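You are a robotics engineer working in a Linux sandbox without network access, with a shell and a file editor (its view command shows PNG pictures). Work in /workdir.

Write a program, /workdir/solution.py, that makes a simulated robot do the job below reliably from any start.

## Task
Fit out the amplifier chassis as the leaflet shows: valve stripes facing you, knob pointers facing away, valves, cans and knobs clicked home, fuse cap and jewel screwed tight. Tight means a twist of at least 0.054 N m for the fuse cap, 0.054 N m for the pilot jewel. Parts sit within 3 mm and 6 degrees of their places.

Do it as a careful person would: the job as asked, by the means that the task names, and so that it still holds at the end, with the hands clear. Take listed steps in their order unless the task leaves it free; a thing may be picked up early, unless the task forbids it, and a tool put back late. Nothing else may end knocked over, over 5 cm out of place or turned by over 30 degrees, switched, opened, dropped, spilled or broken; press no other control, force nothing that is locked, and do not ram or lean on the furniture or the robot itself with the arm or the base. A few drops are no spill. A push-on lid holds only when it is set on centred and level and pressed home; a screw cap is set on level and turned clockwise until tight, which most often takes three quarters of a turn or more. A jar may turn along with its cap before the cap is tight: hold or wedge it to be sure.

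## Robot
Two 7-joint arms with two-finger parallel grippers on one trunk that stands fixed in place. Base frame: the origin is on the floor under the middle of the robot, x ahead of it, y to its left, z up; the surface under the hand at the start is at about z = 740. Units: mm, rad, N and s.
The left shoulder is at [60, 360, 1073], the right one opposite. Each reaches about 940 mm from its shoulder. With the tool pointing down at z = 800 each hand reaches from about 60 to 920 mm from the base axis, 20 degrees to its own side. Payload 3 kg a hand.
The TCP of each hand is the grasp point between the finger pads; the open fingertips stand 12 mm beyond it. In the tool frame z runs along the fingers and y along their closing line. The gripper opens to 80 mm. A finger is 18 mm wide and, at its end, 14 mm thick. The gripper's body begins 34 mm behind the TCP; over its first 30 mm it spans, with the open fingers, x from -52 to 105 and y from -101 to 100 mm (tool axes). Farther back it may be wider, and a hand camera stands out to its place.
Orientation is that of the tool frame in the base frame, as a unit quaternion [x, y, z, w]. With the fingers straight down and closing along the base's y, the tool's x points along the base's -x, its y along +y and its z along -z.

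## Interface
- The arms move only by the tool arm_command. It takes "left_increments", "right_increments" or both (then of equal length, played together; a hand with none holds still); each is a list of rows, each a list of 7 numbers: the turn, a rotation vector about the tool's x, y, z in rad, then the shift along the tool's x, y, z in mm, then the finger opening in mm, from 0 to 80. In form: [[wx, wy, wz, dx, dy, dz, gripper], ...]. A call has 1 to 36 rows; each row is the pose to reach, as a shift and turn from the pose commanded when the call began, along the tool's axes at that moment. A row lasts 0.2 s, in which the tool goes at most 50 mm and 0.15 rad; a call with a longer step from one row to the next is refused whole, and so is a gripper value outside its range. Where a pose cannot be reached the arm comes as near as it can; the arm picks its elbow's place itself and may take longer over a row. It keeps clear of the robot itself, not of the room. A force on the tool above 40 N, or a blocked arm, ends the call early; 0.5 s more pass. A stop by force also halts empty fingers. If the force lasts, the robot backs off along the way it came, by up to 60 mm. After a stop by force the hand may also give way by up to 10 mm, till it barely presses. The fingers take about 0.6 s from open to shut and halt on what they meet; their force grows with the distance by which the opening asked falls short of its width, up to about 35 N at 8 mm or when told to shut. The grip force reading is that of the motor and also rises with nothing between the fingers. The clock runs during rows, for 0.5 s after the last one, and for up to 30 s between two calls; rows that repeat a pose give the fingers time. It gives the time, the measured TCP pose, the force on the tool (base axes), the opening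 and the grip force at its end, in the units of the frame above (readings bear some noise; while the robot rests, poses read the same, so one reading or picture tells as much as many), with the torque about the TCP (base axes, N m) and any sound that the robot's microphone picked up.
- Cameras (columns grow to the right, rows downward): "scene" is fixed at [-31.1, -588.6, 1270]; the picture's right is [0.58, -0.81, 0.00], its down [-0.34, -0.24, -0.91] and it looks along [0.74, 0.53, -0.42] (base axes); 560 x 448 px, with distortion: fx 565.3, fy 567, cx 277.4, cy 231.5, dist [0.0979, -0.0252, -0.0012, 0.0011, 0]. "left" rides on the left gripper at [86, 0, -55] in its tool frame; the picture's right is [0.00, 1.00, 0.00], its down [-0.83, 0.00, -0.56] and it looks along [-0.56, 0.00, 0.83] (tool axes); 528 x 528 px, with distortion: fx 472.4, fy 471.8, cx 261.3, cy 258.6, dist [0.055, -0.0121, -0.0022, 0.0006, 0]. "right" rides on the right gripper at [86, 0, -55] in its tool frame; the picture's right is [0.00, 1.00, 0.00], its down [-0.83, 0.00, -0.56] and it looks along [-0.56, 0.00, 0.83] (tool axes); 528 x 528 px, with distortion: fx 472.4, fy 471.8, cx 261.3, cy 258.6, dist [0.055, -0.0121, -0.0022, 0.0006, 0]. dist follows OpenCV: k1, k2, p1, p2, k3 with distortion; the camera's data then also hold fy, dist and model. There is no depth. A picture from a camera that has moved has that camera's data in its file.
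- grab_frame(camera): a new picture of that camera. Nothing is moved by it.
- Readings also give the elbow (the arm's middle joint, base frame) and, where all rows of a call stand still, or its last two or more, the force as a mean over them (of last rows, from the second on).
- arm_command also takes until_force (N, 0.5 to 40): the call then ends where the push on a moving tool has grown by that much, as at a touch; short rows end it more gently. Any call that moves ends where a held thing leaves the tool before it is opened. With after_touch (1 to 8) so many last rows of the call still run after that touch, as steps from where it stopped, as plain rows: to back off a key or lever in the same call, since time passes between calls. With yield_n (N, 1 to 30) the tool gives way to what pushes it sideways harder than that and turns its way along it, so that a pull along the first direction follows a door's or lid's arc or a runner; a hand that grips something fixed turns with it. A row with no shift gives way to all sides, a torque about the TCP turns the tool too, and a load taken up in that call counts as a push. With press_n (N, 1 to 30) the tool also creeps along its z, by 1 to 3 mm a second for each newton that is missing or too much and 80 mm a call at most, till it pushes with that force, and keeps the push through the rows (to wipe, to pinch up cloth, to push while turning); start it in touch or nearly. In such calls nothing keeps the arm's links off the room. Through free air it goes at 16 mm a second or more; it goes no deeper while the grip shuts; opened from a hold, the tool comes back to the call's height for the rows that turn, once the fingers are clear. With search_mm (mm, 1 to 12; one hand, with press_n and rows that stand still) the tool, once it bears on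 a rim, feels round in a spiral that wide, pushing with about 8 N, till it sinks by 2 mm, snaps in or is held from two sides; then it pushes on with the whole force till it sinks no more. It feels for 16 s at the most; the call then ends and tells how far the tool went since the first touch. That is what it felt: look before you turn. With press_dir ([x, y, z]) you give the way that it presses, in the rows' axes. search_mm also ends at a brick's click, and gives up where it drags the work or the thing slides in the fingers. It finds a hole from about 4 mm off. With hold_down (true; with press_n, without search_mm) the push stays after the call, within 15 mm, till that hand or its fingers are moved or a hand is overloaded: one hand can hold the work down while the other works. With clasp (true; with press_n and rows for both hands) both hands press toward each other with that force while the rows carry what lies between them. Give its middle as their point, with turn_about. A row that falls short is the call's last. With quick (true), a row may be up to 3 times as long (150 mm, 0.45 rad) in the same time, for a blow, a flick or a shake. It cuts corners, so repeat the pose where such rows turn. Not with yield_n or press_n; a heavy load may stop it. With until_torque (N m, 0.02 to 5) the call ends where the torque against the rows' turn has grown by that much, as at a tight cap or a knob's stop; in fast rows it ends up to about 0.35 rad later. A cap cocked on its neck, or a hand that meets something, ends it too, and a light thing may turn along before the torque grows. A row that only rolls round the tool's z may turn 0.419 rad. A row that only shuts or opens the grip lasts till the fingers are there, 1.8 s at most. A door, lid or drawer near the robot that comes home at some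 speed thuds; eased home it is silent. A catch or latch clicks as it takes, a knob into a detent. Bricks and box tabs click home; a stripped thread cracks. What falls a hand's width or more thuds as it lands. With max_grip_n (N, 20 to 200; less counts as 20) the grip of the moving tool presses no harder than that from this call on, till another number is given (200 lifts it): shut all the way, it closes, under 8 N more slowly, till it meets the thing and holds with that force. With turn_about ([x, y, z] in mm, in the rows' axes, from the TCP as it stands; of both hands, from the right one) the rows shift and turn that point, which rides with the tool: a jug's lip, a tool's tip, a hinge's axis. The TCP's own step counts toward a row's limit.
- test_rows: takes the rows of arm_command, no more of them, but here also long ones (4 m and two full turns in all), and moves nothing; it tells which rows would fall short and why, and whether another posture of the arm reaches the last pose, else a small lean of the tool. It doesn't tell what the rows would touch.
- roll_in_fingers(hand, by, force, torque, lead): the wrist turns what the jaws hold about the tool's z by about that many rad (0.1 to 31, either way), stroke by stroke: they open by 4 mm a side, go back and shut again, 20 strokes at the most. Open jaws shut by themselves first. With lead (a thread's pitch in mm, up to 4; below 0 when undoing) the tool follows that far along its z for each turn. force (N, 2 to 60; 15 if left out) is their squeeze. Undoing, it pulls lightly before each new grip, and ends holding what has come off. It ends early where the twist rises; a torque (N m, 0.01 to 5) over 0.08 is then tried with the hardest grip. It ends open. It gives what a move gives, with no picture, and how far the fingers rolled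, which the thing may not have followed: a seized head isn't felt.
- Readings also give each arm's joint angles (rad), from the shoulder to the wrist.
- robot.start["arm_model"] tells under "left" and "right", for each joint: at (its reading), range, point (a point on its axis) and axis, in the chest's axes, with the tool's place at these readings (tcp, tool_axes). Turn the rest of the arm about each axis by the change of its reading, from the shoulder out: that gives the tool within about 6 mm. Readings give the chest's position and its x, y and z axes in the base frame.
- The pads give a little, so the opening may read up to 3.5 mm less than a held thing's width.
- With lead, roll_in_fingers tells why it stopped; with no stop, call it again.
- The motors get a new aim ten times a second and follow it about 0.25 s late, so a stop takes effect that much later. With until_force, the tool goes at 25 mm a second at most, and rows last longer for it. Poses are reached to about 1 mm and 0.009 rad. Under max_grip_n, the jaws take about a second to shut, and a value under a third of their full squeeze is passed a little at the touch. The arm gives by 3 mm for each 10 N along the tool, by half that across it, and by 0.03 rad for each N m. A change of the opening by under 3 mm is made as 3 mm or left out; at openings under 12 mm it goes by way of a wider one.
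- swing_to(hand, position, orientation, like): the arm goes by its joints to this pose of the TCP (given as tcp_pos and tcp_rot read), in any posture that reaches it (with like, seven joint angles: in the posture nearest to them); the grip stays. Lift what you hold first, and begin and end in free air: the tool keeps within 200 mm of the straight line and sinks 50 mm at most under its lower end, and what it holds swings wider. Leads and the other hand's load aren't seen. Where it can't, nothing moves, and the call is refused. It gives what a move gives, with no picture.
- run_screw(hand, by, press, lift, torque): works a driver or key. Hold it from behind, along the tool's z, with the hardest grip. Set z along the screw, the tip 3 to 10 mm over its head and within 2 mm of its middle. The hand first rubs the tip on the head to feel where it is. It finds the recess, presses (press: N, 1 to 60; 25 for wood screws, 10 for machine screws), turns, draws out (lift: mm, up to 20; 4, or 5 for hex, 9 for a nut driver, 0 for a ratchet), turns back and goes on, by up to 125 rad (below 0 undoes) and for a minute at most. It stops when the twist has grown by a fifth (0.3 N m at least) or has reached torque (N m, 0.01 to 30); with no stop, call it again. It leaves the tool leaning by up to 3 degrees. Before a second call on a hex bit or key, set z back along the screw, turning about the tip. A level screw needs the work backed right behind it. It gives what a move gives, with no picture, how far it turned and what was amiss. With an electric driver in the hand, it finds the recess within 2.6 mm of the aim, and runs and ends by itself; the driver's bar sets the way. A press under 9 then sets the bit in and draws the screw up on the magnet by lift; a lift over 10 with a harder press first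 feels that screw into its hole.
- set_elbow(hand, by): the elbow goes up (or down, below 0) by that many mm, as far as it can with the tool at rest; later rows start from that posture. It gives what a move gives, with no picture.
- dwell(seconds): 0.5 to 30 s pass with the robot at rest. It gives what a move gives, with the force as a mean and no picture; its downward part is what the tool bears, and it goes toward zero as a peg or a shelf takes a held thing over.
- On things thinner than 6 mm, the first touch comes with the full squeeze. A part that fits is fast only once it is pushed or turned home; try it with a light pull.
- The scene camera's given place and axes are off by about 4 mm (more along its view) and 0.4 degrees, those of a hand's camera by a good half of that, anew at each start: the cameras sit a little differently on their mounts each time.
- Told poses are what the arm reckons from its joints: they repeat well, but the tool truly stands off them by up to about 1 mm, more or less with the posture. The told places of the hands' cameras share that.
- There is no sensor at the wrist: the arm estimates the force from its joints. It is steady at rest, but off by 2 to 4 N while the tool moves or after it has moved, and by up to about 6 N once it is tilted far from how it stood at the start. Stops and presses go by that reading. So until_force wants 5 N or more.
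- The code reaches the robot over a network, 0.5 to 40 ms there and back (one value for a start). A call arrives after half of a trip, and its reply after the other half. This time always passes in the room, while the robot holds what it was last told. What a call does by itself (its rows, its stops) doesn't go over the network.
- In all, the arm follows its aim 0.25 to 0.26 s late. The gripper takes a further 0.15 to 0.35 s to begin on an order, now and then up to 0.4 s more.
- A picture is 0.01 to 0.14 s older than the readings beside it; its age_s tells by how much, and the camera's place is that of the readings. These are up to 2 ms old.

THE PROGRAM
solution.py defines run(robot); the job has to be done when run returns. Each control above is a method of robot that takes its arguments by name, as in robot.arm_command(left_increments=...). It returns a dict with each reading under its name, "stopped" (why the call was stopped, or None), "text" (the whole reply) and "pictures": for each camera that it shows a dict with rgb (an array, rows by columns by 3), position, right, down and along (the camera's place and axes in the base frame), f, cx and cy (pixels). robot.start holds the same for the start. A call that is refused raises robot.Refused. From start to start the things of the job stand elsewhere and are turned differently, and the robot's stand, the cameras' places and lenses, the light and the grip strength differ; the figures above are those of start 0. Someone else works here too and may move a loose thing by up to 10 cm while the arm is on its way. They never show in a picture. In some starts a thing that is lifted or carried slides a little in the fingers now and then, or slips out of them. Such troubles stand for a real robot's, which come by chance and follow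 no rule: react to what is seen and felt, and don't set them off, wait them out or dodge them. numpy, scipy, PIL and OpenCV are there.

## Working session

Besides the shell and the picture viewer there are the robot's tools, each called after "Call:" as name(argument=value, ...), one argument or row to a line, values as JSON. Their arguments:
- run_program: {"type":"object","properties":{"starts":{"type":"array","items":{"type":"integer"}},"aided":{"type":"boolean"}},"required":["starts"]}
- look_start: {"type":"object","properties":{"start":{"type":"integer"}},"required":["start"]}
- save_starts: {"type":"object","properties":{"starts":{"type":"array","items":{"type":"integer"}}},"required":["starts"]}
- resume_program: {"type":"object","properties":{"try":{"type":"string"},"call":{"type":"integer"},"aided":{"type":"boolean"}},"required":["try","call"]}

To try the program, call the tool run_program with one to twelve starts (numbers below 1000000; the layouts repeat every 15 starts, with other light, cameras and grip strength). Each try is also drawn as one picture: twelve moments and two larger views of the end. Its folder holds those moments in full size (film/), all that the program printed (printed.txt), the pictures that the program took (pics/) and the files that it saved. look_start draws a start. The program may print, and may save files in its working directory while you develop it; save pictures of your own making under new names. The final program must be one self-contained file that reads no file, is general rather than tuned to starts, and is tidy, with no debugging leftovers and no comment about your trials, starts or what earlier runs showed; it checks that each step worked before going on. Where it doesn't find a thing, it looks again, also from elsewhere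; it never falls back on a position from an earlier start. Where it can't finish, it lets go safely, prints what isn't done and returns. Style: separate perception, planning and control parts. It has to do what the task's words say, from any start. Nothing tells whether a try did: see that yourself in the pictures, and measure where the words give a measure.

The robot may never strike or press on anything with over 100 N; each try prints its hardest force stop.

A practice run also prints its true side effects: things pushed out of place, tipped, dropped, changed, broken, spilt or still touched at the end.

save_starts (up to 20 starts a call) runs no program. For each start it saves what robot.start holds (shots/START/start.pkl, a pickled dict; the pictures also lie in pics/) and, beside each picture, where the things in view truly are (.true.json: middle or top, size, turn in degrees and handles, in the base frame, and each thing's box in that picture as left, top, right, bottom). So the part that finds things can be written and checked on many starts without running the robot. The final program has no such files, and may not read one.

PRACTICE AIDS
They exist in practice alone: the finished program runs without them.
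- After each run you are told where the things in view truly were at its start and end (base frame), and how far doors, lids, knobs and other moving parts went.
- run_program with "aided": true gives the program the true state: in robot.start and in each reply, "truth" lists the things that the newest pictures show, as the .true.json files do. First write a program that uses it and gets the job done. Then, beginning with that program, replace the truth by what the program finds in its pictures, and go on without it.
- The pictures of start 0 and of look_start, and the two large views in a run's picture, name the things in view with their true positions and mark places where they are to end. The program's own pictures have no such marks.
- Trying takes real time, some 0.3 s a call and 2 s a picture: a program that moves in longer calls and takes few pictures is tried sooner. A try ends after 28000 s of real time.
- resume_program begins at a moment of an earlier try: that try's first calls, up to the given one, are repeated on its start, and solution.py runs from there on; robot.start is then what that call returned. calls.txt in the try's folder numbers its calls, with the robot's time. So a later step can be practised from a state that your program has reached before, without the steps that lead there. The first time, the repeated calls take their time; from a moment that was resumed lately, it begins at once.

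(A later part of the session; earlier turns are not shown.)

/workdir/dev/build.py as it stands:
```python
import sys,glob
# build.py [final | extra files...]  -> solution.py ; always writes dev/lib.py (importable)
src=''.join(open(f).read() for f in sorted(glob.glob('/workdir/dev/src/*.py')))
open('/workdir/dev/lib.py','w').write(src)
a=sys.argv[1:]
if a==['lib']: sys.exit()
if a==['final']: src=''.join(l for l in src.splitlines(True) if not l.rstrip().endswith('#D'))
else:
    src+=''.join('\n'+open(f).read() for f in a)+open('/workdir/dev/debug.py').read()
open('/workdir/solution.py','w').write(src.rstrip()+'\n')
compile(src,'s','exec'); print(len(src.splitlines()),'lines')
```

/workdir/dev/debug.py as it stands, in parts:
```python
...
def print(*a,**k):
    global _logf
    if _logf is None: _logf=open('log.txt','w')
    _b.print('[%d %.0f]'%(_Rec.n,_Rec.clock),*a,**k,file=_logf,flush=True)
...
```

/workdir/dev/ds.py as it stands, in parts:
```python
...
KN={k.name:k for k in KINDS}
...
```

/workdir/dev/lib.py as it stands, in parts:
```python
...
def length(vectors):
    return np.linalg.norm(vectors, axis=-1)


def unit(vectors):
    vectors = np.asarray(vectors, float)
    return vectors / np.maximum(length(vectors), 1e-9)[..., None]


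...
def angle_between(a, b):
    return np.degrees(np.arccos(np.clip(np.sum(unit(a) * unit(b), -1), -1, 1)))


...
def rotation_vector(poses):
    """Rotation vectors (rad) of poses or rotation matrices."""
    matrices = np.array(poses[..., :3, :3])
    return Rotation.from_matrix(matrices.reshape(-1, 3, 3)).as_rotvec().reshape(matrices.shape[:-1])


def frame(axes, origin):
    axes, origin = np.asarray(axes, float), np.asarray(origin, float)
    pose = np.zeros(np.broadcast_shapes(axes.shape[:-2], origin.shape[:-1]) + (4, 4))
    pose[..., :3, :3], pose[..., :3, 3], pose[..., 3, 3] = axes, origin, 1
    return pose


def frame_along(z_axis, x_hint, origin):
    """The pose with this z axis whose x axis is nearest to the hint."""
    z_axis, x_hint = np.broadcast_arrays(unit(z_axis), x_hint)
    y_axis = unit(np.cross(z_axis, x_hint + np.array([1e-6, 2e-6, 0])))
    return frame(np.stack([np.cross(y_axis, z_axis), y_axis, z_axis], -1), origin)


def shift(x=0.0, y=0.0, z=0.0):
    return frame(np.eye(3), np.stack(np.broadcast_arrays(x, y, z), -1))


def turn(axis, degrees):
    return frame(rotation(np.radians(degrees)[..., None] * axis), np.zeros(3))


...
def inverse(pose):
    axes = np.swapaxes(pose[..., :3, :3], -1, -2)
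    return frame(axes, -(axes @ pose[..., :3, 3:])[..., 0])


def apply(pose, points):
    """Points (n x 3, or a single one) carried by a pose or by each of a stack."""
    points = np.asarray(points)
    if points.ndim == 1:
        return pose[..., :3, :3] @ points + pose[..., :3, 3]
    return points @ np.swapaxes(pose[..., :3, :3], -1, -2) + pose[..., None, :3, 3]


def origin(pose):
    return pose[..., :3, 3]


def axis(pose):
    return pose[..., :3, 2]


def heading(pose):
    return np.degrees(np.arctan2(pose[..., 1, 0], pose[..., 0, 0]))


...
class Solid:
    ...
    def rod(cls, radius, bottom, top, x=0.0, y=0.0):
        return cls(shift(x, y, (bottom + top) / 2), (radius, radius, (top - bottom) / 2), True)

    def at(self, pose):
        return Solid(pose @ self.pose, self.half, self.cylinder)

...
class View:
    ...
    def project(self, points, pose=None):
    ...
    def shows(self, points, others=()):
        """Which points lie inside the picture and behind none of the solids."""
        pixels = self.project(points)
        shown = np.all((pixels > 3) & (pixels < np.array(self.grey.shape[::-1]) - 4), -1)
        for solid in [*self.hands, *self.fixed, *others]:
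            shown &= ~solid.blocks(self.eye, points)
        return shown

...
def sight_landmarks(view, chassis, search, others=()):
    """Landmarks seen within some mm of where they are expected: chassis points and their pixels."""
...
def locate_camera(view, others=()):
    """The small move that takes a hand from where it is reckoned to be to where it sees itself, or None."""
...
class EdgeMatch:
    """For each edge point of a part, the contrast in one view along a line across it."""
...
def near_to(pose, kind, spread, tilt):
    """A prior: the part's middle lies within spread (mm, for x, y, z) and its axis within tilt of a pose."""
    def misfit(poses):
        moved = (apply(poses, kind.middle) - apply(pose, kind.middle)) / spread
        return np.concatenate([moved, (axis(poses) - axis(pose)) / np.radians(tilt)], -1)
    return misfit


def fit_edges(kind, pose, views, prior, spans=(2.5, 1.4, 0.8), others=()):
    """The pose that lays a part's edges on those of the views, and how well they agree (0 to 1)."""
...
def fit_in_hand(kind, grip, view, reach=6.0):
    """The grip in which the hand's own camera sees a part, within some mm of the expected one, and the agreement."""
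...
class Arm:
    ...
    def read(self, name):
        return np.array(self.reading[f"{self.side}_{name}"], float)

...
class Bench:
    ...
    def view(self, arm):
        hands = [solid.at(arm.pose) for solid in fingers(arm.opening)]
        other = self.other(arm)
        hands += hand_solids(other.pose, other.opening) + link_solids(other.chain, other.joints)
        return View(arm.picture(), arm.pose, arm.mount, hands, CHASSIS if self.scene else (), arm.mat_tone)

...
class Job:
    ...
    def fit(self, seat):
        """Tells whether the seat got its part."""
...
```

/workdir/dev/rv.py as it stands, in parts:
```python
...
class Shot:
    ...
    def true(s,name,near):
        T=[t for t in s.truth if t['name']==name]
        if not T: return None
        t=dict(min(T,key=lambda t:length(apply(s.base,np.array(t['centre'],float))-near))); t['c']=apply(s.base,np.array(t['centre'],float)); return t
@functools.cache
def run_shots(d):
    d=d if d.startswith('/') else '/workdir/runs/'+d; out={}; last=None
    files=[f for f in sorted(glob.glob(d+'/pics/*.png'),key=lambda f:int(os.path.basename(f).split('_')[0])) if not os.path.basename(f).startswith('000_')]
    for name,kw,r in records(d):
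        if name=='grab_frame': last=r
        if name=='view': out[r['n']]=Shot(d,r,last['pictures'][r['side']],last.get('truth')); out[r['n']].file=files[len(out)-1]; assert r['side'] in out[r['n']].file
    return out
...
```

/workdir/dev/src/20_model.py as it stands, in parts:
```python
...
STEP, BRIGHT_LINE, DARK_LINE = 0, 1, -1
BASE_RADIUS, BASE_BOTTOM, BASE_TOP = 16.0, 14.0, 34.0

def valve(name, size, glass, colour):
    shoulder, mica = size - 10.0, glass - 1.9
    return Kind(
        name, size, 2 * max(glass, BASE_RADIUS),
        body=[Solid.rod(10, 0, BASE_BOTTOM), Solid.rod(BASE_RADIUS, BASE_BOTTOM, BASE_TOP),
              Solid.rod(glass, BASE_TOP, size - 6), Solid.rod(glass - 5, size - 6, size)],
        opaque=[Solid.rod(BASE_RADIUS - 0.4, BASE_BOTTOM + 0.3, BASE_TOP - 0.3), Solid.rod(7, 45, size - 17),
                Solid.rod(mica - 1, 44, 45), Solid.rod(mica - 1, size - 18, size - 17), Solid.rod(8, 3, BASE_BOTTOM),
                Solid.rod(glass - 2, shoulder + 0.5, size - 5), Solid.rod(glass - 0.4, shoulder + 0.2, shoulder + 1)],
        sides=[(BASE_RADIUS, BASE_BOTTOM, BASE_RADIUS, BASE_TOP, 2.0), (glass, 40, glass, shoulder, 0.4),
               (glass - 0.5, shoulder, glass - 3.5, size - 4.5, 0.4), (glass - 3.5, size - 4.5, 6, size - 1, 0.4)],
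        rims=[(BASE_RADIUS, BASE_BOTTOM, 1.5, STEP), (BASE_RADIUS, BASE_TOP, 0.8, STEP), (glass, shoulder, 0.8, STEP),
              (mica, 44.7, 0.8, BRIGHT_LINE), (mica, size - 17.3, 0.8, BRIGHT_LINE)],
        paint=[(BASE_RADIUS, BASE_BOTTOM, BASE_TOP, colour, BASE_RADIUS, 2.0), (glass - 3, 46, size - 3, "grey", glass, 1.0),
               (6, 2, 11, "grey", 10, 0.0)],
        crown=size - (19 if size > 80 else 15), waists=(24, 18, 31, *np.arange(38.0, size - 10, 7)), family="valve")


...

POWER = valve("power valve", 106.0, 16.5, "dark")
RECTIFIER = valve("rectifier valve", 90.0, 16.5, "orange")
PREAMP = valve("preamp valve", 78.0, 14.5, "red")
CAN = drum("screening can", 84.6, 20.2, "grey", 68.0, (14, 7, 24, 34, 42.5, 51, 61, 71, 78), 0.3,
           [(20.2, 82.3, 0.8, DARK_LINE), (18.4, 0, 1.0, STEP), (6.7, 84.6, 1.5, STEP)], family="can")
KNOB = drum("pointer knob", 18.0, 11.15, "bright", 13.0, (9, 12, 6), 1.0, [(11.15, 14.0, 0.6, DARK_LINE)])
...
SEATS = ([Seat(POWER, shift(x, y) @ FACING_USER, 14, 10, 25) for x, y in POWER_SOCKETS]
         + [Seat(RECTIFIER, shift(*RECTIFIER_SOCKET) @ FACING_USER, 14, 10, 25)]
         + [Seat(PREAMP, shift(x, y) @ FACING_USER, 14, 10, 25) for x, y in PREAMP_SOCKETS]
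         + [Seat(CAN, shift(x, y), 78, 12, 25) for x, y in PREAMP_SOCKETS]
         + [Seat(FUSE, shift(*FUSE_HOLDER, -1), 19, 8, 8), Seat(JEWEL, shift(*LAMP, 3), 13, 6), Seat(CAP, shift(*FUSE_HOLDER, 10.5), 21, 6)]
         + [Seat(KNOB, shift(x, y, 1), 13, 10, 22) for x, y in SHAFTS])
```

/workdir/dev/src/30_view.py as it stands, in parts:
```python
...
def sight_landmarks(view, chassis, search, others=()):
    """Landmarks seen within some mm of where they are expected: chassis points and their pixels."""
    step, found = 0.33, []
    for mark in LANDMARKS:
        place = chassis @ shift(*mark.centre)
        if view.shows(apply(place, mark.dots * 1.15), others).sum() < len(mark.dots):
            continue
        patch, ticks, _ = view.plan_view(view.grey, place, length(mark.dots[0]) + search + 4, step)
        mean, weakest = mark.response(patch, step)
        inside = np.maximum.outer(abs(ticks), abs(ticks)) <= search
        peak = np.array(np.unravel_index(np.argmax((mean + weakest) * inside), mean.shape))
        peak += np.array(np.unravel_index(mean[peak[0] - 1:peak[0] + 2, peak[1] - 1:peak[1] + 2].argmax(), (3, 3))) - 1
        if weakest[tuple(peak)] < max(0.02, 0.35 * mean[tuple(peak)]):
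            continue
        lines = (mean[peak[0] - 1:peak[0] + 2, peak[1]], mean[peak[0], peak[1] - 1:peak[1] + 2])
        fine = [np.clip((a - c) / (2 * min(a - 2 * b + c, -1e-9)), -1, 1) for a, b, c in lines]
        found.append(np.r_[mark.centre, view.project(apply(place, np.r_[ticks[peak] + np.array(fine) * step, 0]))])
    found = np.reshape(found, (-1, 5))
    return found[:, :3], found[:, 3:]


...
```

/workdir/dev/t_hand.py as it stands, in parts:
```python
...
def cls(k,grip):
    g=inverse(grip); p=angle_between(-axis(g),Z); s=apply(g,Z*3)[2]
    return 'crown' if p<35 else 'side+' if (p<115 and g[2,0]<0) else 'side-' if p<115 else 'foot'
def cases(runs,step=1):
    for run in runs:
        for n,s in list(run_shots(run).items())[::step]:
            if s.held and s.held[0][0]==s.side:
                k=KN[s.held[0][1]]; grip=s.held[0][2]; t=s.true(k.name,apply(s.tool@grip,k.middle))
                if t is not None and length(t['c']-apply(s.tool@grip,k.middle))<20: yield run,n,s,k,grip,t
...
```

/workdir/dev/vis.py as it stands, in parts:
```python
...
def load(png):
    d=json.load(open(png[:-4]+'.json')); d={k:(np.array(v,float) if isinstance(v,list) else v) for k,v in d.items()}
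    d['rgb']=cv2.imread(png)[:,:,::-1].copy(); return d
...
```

View /workdir/tmp/m.png

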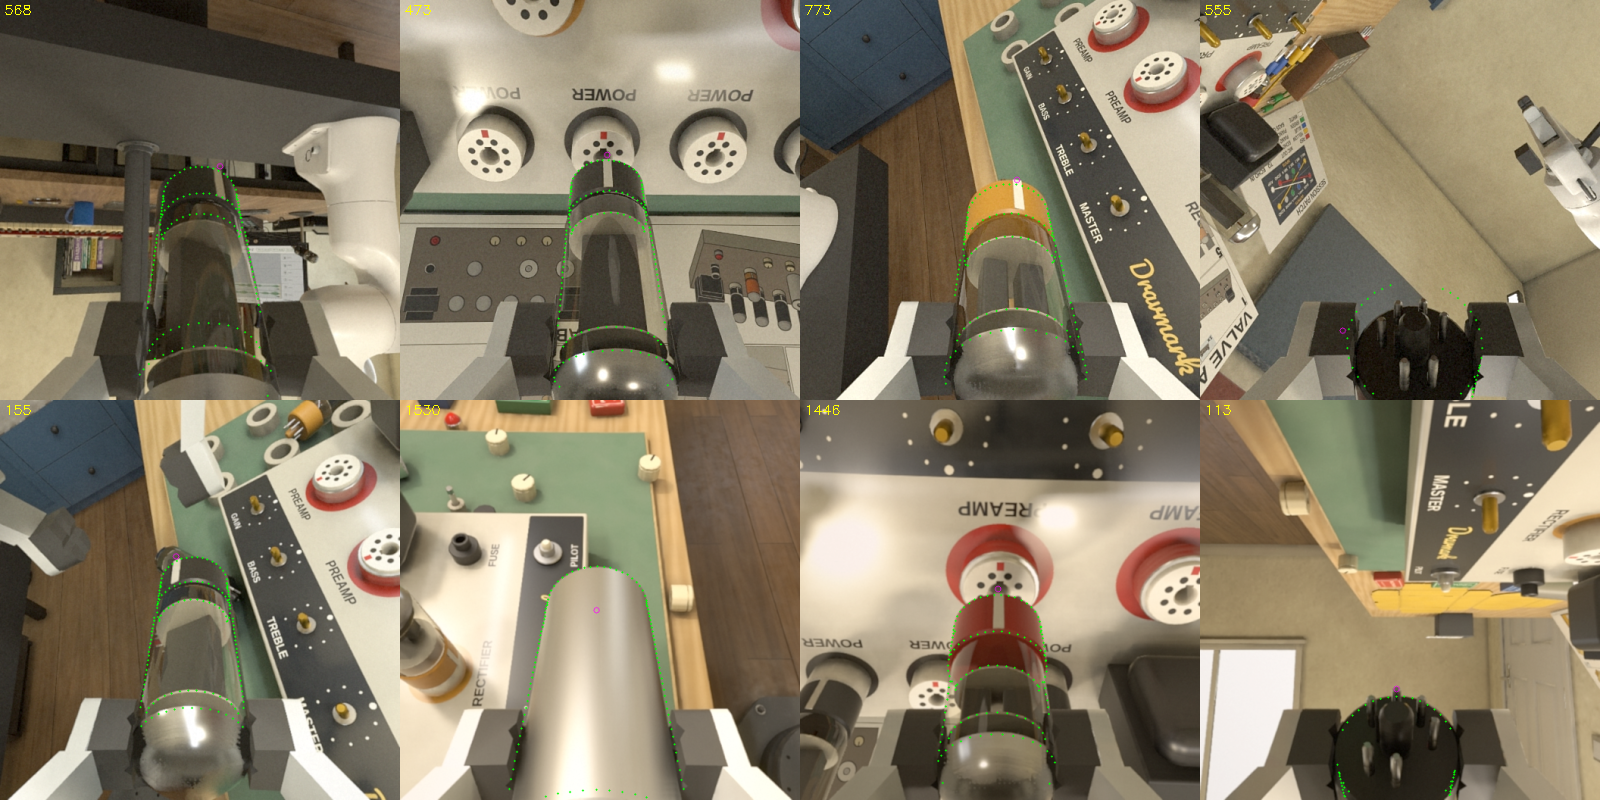

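```bash
cd /workdir/dev && cat > t_ref.py <<'E'
from t_hand import *
def reference(s,k,grip,t,v):
    c=apply(inverse(s.tool),t['c']); best=None
    for sw in (-5,0,5):
        g=shift(*c)@turn(Y,sw)@frame(grip[:3,:3],0*Z)@shift(*-k.middle); P=s.tool@g
        ray=unit(t['c']-v.eye); a=axis(P)
        def prior(poses):
            m=apply(poses,k.middle)-t['c']; tl=angle_between(axis(poses),Z); tl=np.minimum(tl,180-tl) if t['tilt']<=90 and tl.mean()>95 else tl
            return np.c_[m@ray/0.02,m/0.3,(axis(poses)-a)/np.radians(6),(tl-t['tilt'])/0.5,axis(inverse(s.tool)@poses)[:,1]/np.radians(.8)]
        Q,ag=fit_edges(k,P,[v],prior,(3,2,1.2,.7))
        if best is None or ag>best[1]: best=(inverse(s.tool)@Q,ag)
    return best
if __name__=='__main__':
    runs=[os.path.basename(d) for a in sys.argv[1].split(',') for d in sorted(glob.glob('../runs/'+a+'*'))]
    R={}; last=None
    for run,n,s,k,grip,t in cases(runs):
        key=(run,k.name,cls(k,grip),tuple(np.round(origin(s.tool)/15)))
        if key==last: continue
        last=key; R[run,n]=(k.name,cls(k,grip),*reference(s,k,grip,t,s.view()))
    pickle.dump(R,open('../tmp/ref%s.pkl'%sys.argv[1],'wb')); print(len(R))
E
cat > t_hand2.py <<'E'
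from t_hand import *
R=pickle.load(open('../tmp/ref%s.pkl'%sys.argv[1],'rb')); sd=float(sys.argv[2]); only=sys.argv[3].split(',') if len(sys.argv)>3 else None
rng=np.random.default_rng(0); out=collections.defaultdict(list)
for (run,n),(name,c,ref,ra) in R.items():
    k=KN[name]; key=name.split()[0][:5]+name.split()[-1][0]+' '+c
    if only and not any(o in key for o in only): continue
    s=run_shots(run)[n]; v=s.view()
    for rep in range(2):
        g0=shift(rng.normal()*sd,0,rng.normal()*sd+3)@turn(Y,rng.normal()*2.5)@shift(z=-3)@ref
        g,a=fit_in_hand(k,s.tool,g0,v) if 'tool' in fit_in_hand.__code__.co_varnames[:2] else fit_in_hand(k,g0,v)
        e=origin(g)-origin(ref) if c=='crown' else apply(g,k.middle)-apply(ref,k.middle)
        out[key].append((e[0],e[2],np.degrees(rotation_vector(g@inverse(ref))[1]),a,a-ra,n,int(run.split('start')[1])))
for key,L in sorted(out.items()):
    L=np.array(L); bad=L[np.argsort(-length(L[:,:2]))[:3]]
    print('%-13s n%3d'%(key,len(L)),'mean',L[:,:3].mean(0).round(1),'sd',L[:,:3].std(0).round(2),'agree %.2f %+.2f'%(L[:,3].mean(),L[:,4].mean()),'worst',[(int(b[6]),int(b[5]),float(round(length(b[:2]),1)),float(round(b[4],2))) for b in bad])
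E
OMP_NUM_THREADS=1 python3 t_ref.py 011;  OMP_NUM_THREADS=1 python3 t_hand2.py 011 1.0
```

```text
288
fusec crown   n  4 mean [-0.5  0.3 -1.8] sd [0.75 0.6  1.73] agree 0.56 +0.03 worst [(9, 1063, 2.1, 0.09), (9, 1063, 0.6, 0.08), (9, 1065, 0.5, -0.03)]
mainsf crown  n 10 mean [-1.9 -0.3 -2.9] sd [2.31 1.48 4.67] agree 0.50 +0.05 worst [(5, 1284, 6.6, 0.05), (0, 1613, 4.8, -0.02), (9, 1015, 4.6, -0.0)]
pilotj crown  n  4 mean [ 0.4 -0.3  1.1] sd [0.04 0.21 0.29] agree 0.66 +0.07 worst [(0, 1643, 0.6, 0.13), (0, 1643, 0.5, 0.14), (0, 1641, 0.4, -0.0)]
pointk crown  n 20 mean [ 0.2  0.  -0.7] sd [0.88 0.49 1.9 ] agree 0.57 +0.08 worst [(9, 1088, 2.5, 0.21), (9, 1088, 2.3, 0.21), (9, 1136, 1.4, 0.25)]
powerv crown  n250 mean [-1.1  0.2 -0.4] sd [1.79 1.74 1.69] agree 0.50 +0.03 worst [(9, 568, 18.0, 0.04), (0, 487, 14.8, -0.05), (5, 723, 6.3, 0.21)]
powerv side+  n 56 mean [-0.5 -0.6 -1.2] sd [1.17 1.64 2.59] agree 0.58 +0.09 worst [(9, 747, 5.4, -0.09), (0, 657, 4.8, 0.05), (9, 690, 4.2, 0.04)]
powerv side-  n 22 mean [-0.8  2.2  1.3] sd [1.42 2.23 3.2 ] agree 0.46 +0.06 worst [(5, 614, 6.0, 0.17), (5, 614, 5.8, 0.17), (9, 534, 5.7, -0.05)]
preamv crown  n100 mean [ 0.3 -0.8  0.6] sd [1.33 0.97 1.78] agree 0.54 +0.03 worst [(0, 1382, 4.8, -0.03), (0, 1328, 4.1, -0.06), (0, 1062, 3.0, -0.03)]
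preamv foot   n  8 mean [-2.1  0.8 -2.5] sd [0.76 0.82 1.07] agree 0.64 +0.16 worst [(0, 1403, 3.3, 0.31), (0, 1412, 3.0, 0.07), (5, 1133, 2.9, 0.16)]
preamv side+  n  8 mean [-1.3 -0.6 -3. ] sd [0.22 0.49 1.71] agree 0.68 +0.13 worst [(0, 1368, 1.8, 0.14), (0, 821, 1.8, 0.02), (0, 1368, 1.7, 0.14)]
preamv side-  n 10 mean [-0.8  1.7  4.3] sd [3.39 3.39 4.58] agree 0.38 +0.04 worst [(9, 835, 8.7, -0.01), (9, 835, 7.4, 0.09), (9, 809, 6.4, -0.04)]
rectiv crown  n 18 mean [-0.8  0.  -0.2] sd [1.14 0.91 1.3 ] agree 0.51 +0.04 worst [(9, 773, 5.4, 0.05), (9, 773, 2.0, 0.09), (0, 733, 1.8, 0.13)]
rectiv foot   n  4 mean [-1.2  2.1 -1.1] sd [0.28 0.41 0.27] agree 0.56 +0.17 worst [(5, 859, 3.0, 0.13), (5, 859, 3.0, 0.14), (5, 854, 2.0, 0.19)]
rectiv side+  n  4 mean [-1.4  1.5  1. ] sd [0.84 1.65 6.04] agree 0.58 +0.10 worst [(9, 760, 4.4, 0.1), (9, 760, 2.1, 0.15), (9, 764, 1.9, 0.07)]
rectiv side-  n  4 mean [-0.1  1.1  2. ] sd [1.06 0.41 0.59] agree 0.46 +0.04 worst [(0, 715, 2.0, 0.09), (0, 715, 1.6, 0.1), (0, 719, 1.5, -0.01)]
screec crown  n 24 mean [ 1.6 -2.  -0.4] sd [0.85 0.79 0.77] agree 0.54 +0.13 worst [(0, 1532, 4.6, 0.14), (0, 1532, 4.6, 0.13), (0, 1530, 3.9, 0.26)]
screec side+  n 30 mean [ 0.8 -1.7 -0.8] sd [0.66 0.66 1.41] agree 0.58 +0.06 worst [(5, 1247, 3.6, -0.05), (0, 1516, 2.8, 0.01), (0, 1573, 2.8, 0.05)]
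```

```bash
cd /workdir/dev && cat > t_hand3.py <<'E'
from t_hand import *
import lib
def hover_cases(runs):
    out=[]
    for run,n,s,k,grip,t in cases(runs):
        if t['tilt']==0 and cls(k,grip)=='crown' and k.length>60:
            P=frame_along(Z,(s.tool@grip)[:3,0],t['c'])@shift(*-k.middle); out.append((run,n,s,k,inverse(s.tool)@P,s.view()))
    return out
def evaluate(C,fit,sd=1.0,reps=2):
    rng=np.random.default_rng(0); out=collections.defaultdict(list)
    for run,n,s,k,ref,v in C:
        for rep in range(reps):
            g0=shift(rng.normal()*sd,0,rng.normal()*sd+3)@turn(Y,rng.normal()*2.5)@shift(z=-3)@ref
            g,a=fit(k,s.tool,g0,v); e=apply(g,10*Z)-apply(ref,10*Z)
            out[k.name[:5]+run[-2:]+s.side[0]].append((e[0],e[2],np.degrees(rotation_vector(g@inverse(ref))[1]),a,n))
    for key,L in sorted(out.items()):
        L=np.array(L); m=np.median(L[:,:3],0); bad=L[np.argsort(-abs(L[:,0]-m[0]))[:2]]
        print('%-9s n%3d'%(key,len(L)),'med',m.round(1),'sd',L[:,:3].std(0).round(2),'agree %.2f'%L[:,3].mean(),[(int(b[4]),float(round(b[0],1))) for b in bad])
if __name__=='__main__':
    C=hover_cases(['011_start0','011_start5','011_start9'])
    evaluate(C,lambda k,T,g,v:fit_in_hand(k,g,v))
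E
OMP_NUM_THREADS=1 python3 t_hand3.py
```

```text
powert0l  n 24 med [-1.7  0.5 -0.2] sd [0.66 1.58 0.85] agree 0.47 [(554, -3.3), (413, -3.3)]
powert0r  n  4 med [-1.6  0.4 -0.3] sd [0.02 0.19 0.31] agree 0.51 [(208, -1.6), (135, -1.5)]
powert5l  n  4 med [-3.3  0.9 -0.7] sd [4.36 3.32 4.05] agree 0.48 [(723, -12.4), (730, -1.1)]
powert5r  n 10 med [-0.7  0.  -0.8] sd [1.52 2.18 1.03] agree 0.49 [(219, -4.0), (560, -3.8)]
powert9r  n 12 med [-1.9  0.1 -1. ] sd [1.11 1.54 0.76] agree 0.54 [(180, -5.3), (473, -3.5)]
preamt0l  n  2 med [-1.8  0.9 -0.8] sd [0.02 0.05 0.04] agree 0.51 [(1444, -1.8), (1444, -1.9)]
preamt0r  n  2 med [-0.5 -1.8 -1.7] sd [0.05 0.12 0.1 ] agree 0.55 [(981, -0.4), (981, -0.5)]
rectit0r  n 10 med [-1.1  0.1 -0.6] sd [0.96 1.05 0.59] agree 0.49 [(749, -4.3), (733, -1.7)]
```

```bash
cd /workdir/dev && python3 - <<'E'
s=open('rv.py').read()
s=s.replace("""t['c']=apply(s.base,np.array(t['centre'],float)); return t""","""t['c']=apply(s.base,np.array(t['centre'],float))
        C=[c for c in s.truth if c['name']=='amplifier chassis']
        if C: t['cc']=apply(turn(Z,heading(s.base)),np.array(t['centre'])-C[0]['centre'])+[-2,0,6]
        return t""")
open('rv.py','w').write(s)
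s=open('t_hand3.py').read()
s=s.replace("""            P=frame_along(Z,(s.tool@grip)[:3,0],t['c'])@shift(*-k.middle); out.append((run,n,s,k,inverse(s.tool)@P,s.view()))""",
"""            v=s.view(); fix=locate_camera(v,[so.at(s.tool@grip) for so in k.body])
            if fix is None or 'cc' not in t: continue
            P=inverse(fix)@frame_along(Z,(s.tool@grip)[:3,0],t['cc'])@shift(*-k.middle); out.append((run,n,s,k,inverse(s.tool)@P,v))""")
s=s.replace("t['tilt']==0","t['tilt']<=1")
open('t_hand3.py','w').write(s)
E
OMP_NUM_THREADS=1 python3 t_hand3.py
```

```text
powert0l  n 32 med [-1.3  0.4 -0.1] sd [0.72 1.41 1.12] agree 0.47 [(413, -3.2), (296, -2.8)]
powert0r  n 10 med [-1.8  0.7 -0.7] sd [0.91 0.95 0.69] agree 0.48 [(201, -4.3), (220, -3.7)]
powert5r  n 26 med [-1.  -0.7 -1.3] sd [0.82 0.81 1.52] agree 0.51 [(509, -2.9), (219, -2.5)]
powert9r  n 32 med [-0.9 -0.  -0.8] sd [1.15 2.   1.5 ] agree 0.54 [(503, -3.7), (473, -3.4)]
preamt5l  n  2 med [-1.  -0.3 -1.2] sd [0.4  1.1  1.45] agree 0.53 [(1022, -1.4), (1022, -0.6)]
rectit0r  n 16 med [-1.3  0.4 -0.7] sd [0.56 1.11 0.99] agree 0.49 [(749, -2.7), (768, -0.5)]
screet0l  n  2 med [ 0.5 -0.2 -0.3] sd [0.34 0.7  0.38] agree 0.51 [(1588, 0.2), (1588, 0.9)]
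screet5l  n  2 med [ 2.6 -2.1  0.6] sd [0.   0.01 0.  ] agree 0.56 [(1203, 2.6), (1203, 2.6)]
screet9l  n  2 med [ 2.4 -1.   1.4] sd [0.45 0.93 0.53] agree 0.48 [(934, 2.0), (934, 2.9)]
```

```bash
cd /workdir/dev && cat > t_model.py <<'E'
from rv import *
import collections,sys
from dataclasses import replace
out=collections.defaultdict(list)
for run in [os.path.basename(d) for d in sorted(glob.glob('../runs/'+sys.argv[1]+'*'))]:
    last=None
    for n,s in run_shots(run).items():
        eye=origin(s.tool@s.mount)
        seats=[SEATS[i] for i in s.fitted if i<9 and length(eye-origin(SEATS[i].pose))<230 and not (i in(5,6) and i+2 in s.fitted)]
        key=tuple(np.round(eye/10))
        if not seats or key==last: continue
        last=key; v=s.view(); held=[so.at(h[3]@h[2]) for h in s.held for so in KN[h[1]].body]; inst={i:[so.at(SEATS[i].pose) for so in SEATS[i].kind.body] for i in s.fitted}
        fix=locate_camera(v,held+sum(inst.values(),[]))
        if fix is None or len(sight_landmarks(v,np.eye(4),4,held+sum(inst.values(),[]))[0])<3: continue
        v.tool=fix@v.tool
        for seat in seats:
            k=seat.kind; oth=held+sum([x for i,x in inst.items() if SEATS[i] is not seat and SEATS[i].kind is not PREAMP or (SEATS[i].kind is PREAMP and k is not CAN and SEATS[i] is not seat)],[])
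            e=apply(inverse(seat.pose),v.eye)
            for lab,kk in [('side%g'%l[1],replace(k,sides=[l],rims=[])) for l in k.sides[:2]]+[('rim%g/%g'%l[:2],replace(k,sides=[],rims=[l])) for l in k.rims]:
                m=EdgeMatch(kk,seat.pose,v,1.5,0.15,oth)
                if len(m.points)<6: continue
                rad=unit(m.points*[1,1,0]); front=rad@unit(e*[1,1,0])>(0.75 if 'rim' in lab else -2)
                sg=np.sign(np.sum((v.project(apply(seat.pose,m.points+0.3*rad))-m.pixels)*m.normals,-1))
                d=(m.found*sg/m.scale)[front&(m.weights>0.25*m.expected)]
                if 'side' in lab:
                    sd=np.sign(np.cross(rad,e)[:,2])[front&(m.weights>0.25*m.expected)]
                    if min((sd>0).sum(),(sd<0).sum())>2: out[k.name[:5],lab].append((np.median(d[sd>0])+np.median(d[sd<0]))/2)
                elif len(d)>3: out[k.name[:5],lab].append(np.median(d))
for k,L in sorted(out.items()): print(k,len(L),'outward %.2f'%np.median(L),np.percentile(L,[20,80]).round(2))
E
OMP_NUM_THREADS=1 python3 t_model.py 011
```

```text
Traceback (most recent call last):
  File "/workdir/dev/t_model.py", line 13, in <module>
    fix=locate_camera(v,held+sum(inst.values(),[]))
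  File "/workdir/dev/lib.py", line 517, in locate_camera
    points, pixels = sight_landmarks(view, np.eye(4), 4, others)
                     ~~~~~~~~~~~~~~~^^^^^^^^^^^^^^^^^^^^^^^^^^^^
  File "/workdir/dev/lib.py", line 485, in sight_landmarks
    peak += np.array(np.unravel_index(mean[peak[0] - 1:peak[0] + 2, peak[1] - 1:peak[1] + 2].argmax(), (3, 3))) - 1
                                      ~~~~~~~~~~~~~~~~~~~~~~~~~~~~~~~~~~~~~~~~~~~~~~~~~~~~~~~~~~~~~^^
ValueError: attempt to get argmax of an empty sequence
```

```bash
cd /workdir/dev && sed -i 's/np.argmax((mean + weakest) \* inside)/np.argmax(np.where(inside, mean + weakest, -np.inf))/' src/30_view.py && python3 build.py lib && OMP_NUM_THREADS=1 python3 t_model.py 011
```

```text
('power', 'rim14.6/44.7') 1 outward -1.37 [-1.37 -1.37]
('power', 'rim14.6/88.7') 1 outward -0.58 [-0.58 -0.58]
('power', 'rim16/14') 1 outward -0.64 [-0.64 -0.64]
('power', 'rim16/34') 1 outward -1.08 [-1.08 -1.08]
('power', 'side14') 1 outward -0.34 [-0.34 -0.34]
('pream', 'rim14.5/68') 1 outward 1.15 [1.15 1.15]
('pream', 'rim16/14') 1 outward -0.52 [-0.52 -0.52]
('pream', 'rim16/34') 1 outward -0.04 [-0.04 -0.04]
('recti', 'rim16/14') 1 outward -1.00 [-1. -1.]
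('scree', 'rim20.2/0') 1 outward 0.92 [0.92 0.92]
```

```bash
cd /workdir/dev && python3 - <<'E'
s=open('t_model.py').read()
s=s.replace("""        if fix is None or len(sight_landmarks(v,np.eye(4),4,held+sum(inst.values(),[]))[0])<3: continue
        v.tool=fix@v.tool""","""        if fix is None: continue
        v.tool=fix@v.tool""").replace("<230","<260").replace("eye/10","eye/3")
open('t_model.py','w').write(s)
E
OMP_NUM_THREADS=1 python3 t_model.py 011
```

```text
('power', 'rim14.6/44.7') 58 outward -0.98 [-1.06 -0.66]
('power', 'rim14.6/88.7') 37 outward -0.05 [-0.24  0.08]
('power', 'rim16.5/96') 34 outward 0.78 [0.59 0.91]
('power', 'rim16/14') 60 outward -0.57 [-0.9 -0.4]
('power', 'rim16/34') 60 outward 0.03 [-1.07  0.33]
('power', 'side14') 41 outward -0.18 [-0.23 -0.15]
('power', 'side40') 36 outward -0.10 [-0.14 -0.05]
('pream', 'rim12.6/44.7') 4 outward -1.04 [-1.09 -0.82]
('pream', 'rim12.6/60.7') 4 outward 0.17 [-0.2   0.25]
('pream', 'rim14.5/68') 5 outward 1.05 [0.69 1.08]
('pream', 'rim16/14') 5 outward -0.67 [-0.71 -0.51]
('pream', 'rim16/34') 5 outward -0.04 [-0.25  0.02]
('pream', 'side14') 3 outward -0.25 [-0.31 -0.11]
('pream', 'side40') 2 outward -0.17 [-0.27 -0.06]
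('recti', 'rim14.6/44.7') 1 outward -1.20 [-1.2 -1.2]
('recti', 'rim16/14') 3 outward -0.76 [-0.91 -0.64]
('recti', 'rim16/34') 1 outward 0.89 [0.89 0.89]
('scree', 'rim19.99/84.6') 1 outward 0.65 [0.65 0.65]
('scree', 'rim20.2/0') 2 outward 0.97 [0.94 1.  ]
('scree', 'rim20.2/82.3') 1 outward 0.50 [0.5 0.5]
```

```bash
cd /workdir/dev && python3 - <<'E'
p='src/20_model.py'; s=open(p).read()
s=s.replace("BASE_RADIUS, BASE_BOTTOM, BASE_TOP = 16.0, 14.0, 34.0","BASE_RADIUS, BASE_BOTTOM, BASE_TOP = 15.82, 14.9, 33.6")
s=s.replace("shoulder, mica = size - 10.0, glass - 1.9","shoulder, mica = size - 11.1, glass - 1.8")
s=s.replace("(mica, 44.7, 0.8, BRIGHT_LINE)","(mica, 46.5, 0.8, BRIGHT_LINE)").replace("Solid.rod(mica - 1, 44, 45)","Solid.rod(mica - 1, 45.5, 46.5)")
s=s.replace('106.0, 16.5,','106.0, 16.4,').replace('90.0, 16.5,','90.0, 16.4,').replace('78.0, 14.5,','78.0, 14.35,')
s=s.replace('84.6, 20.2,','84.6, 20.45,').replace("(20.2, 82.3,","(20.45, 82.3,").replace("(18.4, 0,","(18.6, 0,")
s=s.replace("(glass - 0.5, shoulder, glass - 3.5, size - 4.5, 0.4)","(glass - 0.2, shoulder, glass - 3.4, size - 4.5, 0.4)").replace("(glass - 3.5, size - 4.5, 6,","(glass - 3.4, size - 4.5, 6,")
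open(p,'w').write(s)
E
python3 build.py lib; (OMP_NUM_THREADS=1 python3 t_model.py 011 | grep -v "recti") & OMP_NUM_THREADS=1 python3 t_hand3.py > ../tmp/h3.txt; wait; cat ../tmp/h3.txt
```

```text
('power', 'rim14.6/46.5') 60 outward 0.19 [-0.01  0.8 ]
('power', 'rim14.6/88.7') 37 outward -0.05 [-0.24  0.08]
('power', 'rim15.82/14.9') 59 outward -0.05 [-0.1   0.02]
('power', 'rim15.82/33.6') 60 outward 0.30 [-0.39  0.44]
('power', 'rim16.4/94.9') 35 outward -0.16 [-0.32 -0.02]
('power', 'side14.9') 40 outward -0.01 [-0.1   0.02]
('power', 'side40') 36 outward 0.01 [-0.03  0.07]
('pream', 'rim12.55/46.5') 5 outward 0.85 [0.17 0.9 ]
('pream', 'rim12.55/60.7') 4 outward 0.20 [-0.15  0.27]
('pream', 'rim14.35/66.9') 5 outward -0.18 [-0.28  0.09]
('pream', 'rim15.82/14.9') 5 outward 0.19 [-0.25  0.44]
('pream', 'rim15.82/33.6') 5 outward 0.27 [0.14 0.4 ]
('pream', 'side14.9') 3 outward -0.21 [-0.4 -0.1]
('pream', 'side40') 2 outward -0.01 [-0.1   0.09]
('scree', 'rim20.24/84.6') 1 outward 0.24 [0.24 0.24]
('scree', 'rim20.45/0') 2 outward 0.80 [0.77 0.84]
('scree', 'rim20.45/82.3') 1 outward 0.06 [0.06 0.06]
powert0l  n 32 med [0.1 0.  0. ] sd [0.39 0.5  0.56] agree 0.60 [(401, -0.6), (401, -0.6)]
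powert0r  n 10 med [-0.6 -0.2 -0.2] sd [0.28 0.33 0.26] agree 0.61 [(201, 0.2), (201, 0.1)]
powert5r  n 26 med [ 0.5 -0.4  0. ] sd [0.57 0.24 0.74] agree 0.64 [(294, -0.5), (294, -0.5)]
powert9r  n 32 med [ 0.6 -0.2  0.2] sd [0.58 0.4  0.69] agree 0.65 [(180, -0.5), (180, -0.5)]
preamt5l  n  2 med [0.7 0.2 0.8] sd [0.07 0.14 0.09] agree 0.61 [(1022, 0.7), (1022, 0.6)]
rectit0r  n 16 med [ 0.1  0.  -0.1] sd [0.44 0.3  0.38] agree 0.59 [(790, -0.7), (790, -0.6)]
screet0l  n  2 med [ 0.6 -0.9  0.8] sd [0.37 0.68 0.43] agree 0.56 [(1588, 0.2), (1588, 0.9)]
screet5l  n  2 med [ 1.4 -0.3  1.5] sd [0.42 0.9  0.5 ] agree 0.51 [(1203, 1.0), (1203, 1.8)]
screet9l  n  2 med [ 1.9 -0.7  0.8] sd [0.19 0.39 0.61] agree 0.56 [(934, 1.8), (934, 2.1)]
```

```bash
cd /workdir/dev && cat > t_model2.py <<'E'
from rv import *
import collections,sys
from dataclasses import replace
out=collections.defaultdict(list)
for run in [os.path.basename(d) for d in sorted(glob.glob('../runs/'+sys.argv[1]+'*'))]:
    S=run_shots(run); N=list(S)
    for a,b,c in zip(N,N[1:],N[2:]):
        A,B=S[a],S[b]
        if A.held or B.held or A.side!=B.side or not S[c].loose: continue
        ea,eb=origin(A.tool@A.mount),origin(B.tool@B.mount)
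        if length(ea-eb)<80: continue
        for name,pose in S[c].loose:
            k=KN[name]; m=apply(pose,k.middle)
            if k.family=='valve' or max(length(m-ea),length(m-eb))>235: continue
            V=[A.view(),B.view()]
            if not all(v.shows(m[None]+10*Z)[0] for v in V): continue
            pose,ag=fit_edges(k,pose,V,near_to(pose,k,5,10),(2,1.2,.7,.5))
            if ag<0.4: continue
            t=B.true(name,m); out[k.name,'z-err','any'].append((apply(pose,k.middle)-t['c'])[2] if t else 0)
            for v in V:
              e=apply(inverse(pose),v.eye)
              for lab,kk in [('side%g'%l[1],replace(k,sides=[l],rims=[])) for l in k.sides[:3]]+[('rim%g/%g'%l[:2],replace(k,sides=[],rims=[l])) for l in k.rims]:
                m_=EdgeMatch(kk,pose,v,1.0,0.12,[])
                if len(m_.points)<4: continue
                rad=unit(m_.points*[1,1,0]); f=rad@unit(e*[1,1,0]); ok=m_.weights>0.25*m_.expected
                sg=np.sign(np.sum((v.project(apply(pose,m_.points+0.3*rad))-m_.pixels)*m_.normals,-1)); d=m_.found*sg/m_.scale
                for w,sel in ([('any',ok)] if 'side' in lab else [('front',ok&(f>.7)),('back',ok&(f<-.7)),('flank',ok&(abs(f)<.5))]):
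                    if sel.sum()>2: out[k.name,lab,w].append(np.mean(d[sel]))
for k,L in sorted(out.items()): print(*k,len(L),'%.2f'%np.median(L),np.percentile(L,[20,80]).round(2))
E
OMP_NUM_THREADS=1 python3 t_model2.py 011
```

```text
fuse cap rim10.15/0 flank 11 0.22 [0.09 0.25]
fuse cap rim10.15/0 front 12 -0.04 [-0.07  0.02]
fuse cap rim10.15/21 front 7 -0.23 [-0.33  0.14]
fuse cap rim9.59/25 back 12 -0.00 [-0.21  0.1 ]
fuse cap rim9.59/25 flank 12 0.19 [0.04 0.26]
fuse cap rim9.59/25 front 12 -0.04 [-0.11  0.  ]
fuse cap side0 any 12 0.17 [-0.04  0.22]
fuse cap z-err any 6 0.20 [-0.13  0.49]
mains fuse rim3/32 back 2 -0.00 [-0.02  0.01]
mains fuse rim3/32 flank 2 -0.17 [-0.23 -0.12]
mains fuse rim3/32 front 2 0.27 [0.07 0.48]
mains fuse side0 any 2 0.02 [0.01 0.02]
mains fuse z-err any 1 0.03 [0.03 0.03]
pilot jewel rim3.8/20 back 20 0.06 [-0.05  0.25]
pilot jewel rim3.8/20 flank 20 0.14 [0.02 0.23]
pilot jewel rim3.8/20 front 20 0.12 [-0.05  0.35]
pilot jewel rim8.9/12 back 4 0.28 [0.07 0.39]
pilot jewel rim8.9/12 flank 20 -0.03 [-0.18  0.04]
pilot jewel rim8.9/12 front 20 0.01 [-0.16  0.08]
pilot jewel rim9.85/0 flank 19 0.10 [-0.15  0.27]
pilot jewel rim9.85/0 front 18 0.10 [-0.07  0.23]
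pilot jewel side0 any 20 0.10 [0.   0.32]
pilot jewel side12 any 19 0.25 [0.03 0.37]
pilot jewel side16.3 any 5 -0.15 [-0.16 -0.01]
pilot jewel z-err any 10 0.00 [-0.23  0.06]
pointer knob rim10.45/18 back 12 0.00 [-0.05  0.04]
pointer knob rim10.45/18 flank 12 0.28 [0.11 0.37]
pointer knob rim10.45/18 front 10 0.05 [-0.05  0.34]
pointer knob rim11.15/0 flank 11 0.18 [-0.03  0.23]
pointer knob rim11.15/0 front 12 0.19 [0.08 0.33]
pointer knob rim11.15/14 flank 3 0.42 [0.09 0.53]
pointer knob rim11.15/14 front 11 -0.11 [-0.57 -0.05]
pointer knob side0 any 12 0.20 [-0.02  0.26]
pointer knob z-err any 6 0.52 [0.01 0.66]
screening can rim18.6/0 back 7 -0.29 [-0.45 -0.09]
screening can rim18.6/0 flank 7 -0.19 [-0.22 -0.17]
screening can rim18.6/0 front 7 -0.12 [-0.25  0.12]
screening can rim20.24/84.6 back 8 -0.07 [-0.12 -0.04]
screening can rim20.24/84.6 flank 16 0.01 [-0.06  0.13]
screening can rim20.24/84.6 front 16 0.04 [-0.01  0.08]
screening can rim20.45/0 back 7 0.14 [0.05 0.28]
screening can rim20.45/0 flank 16 0.06 [-0.06  0.16]
screening can rim20.45/0 front 16 -0.02 [-0.08  0.08]
screening can rim20.45/82.3 flank 13 0.10 [0.01 0.34]
screening can rim20.45/82.3 front 16 -0.07 [-0.2   0.03]
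screening can rim6.7/84.6 back 8 0.10 [0.05 0.12]
screening can rim6.7/84.6 flank 8 0.04 [-0.02  0.06]
screening can rim6.7/84.6 front 8 0.12 [0.08 0.13]
screening can side0 any 16 0.17 [0.05 0.23]
screening can z-err any 8 -0.05 [-0.39  0.05]
```

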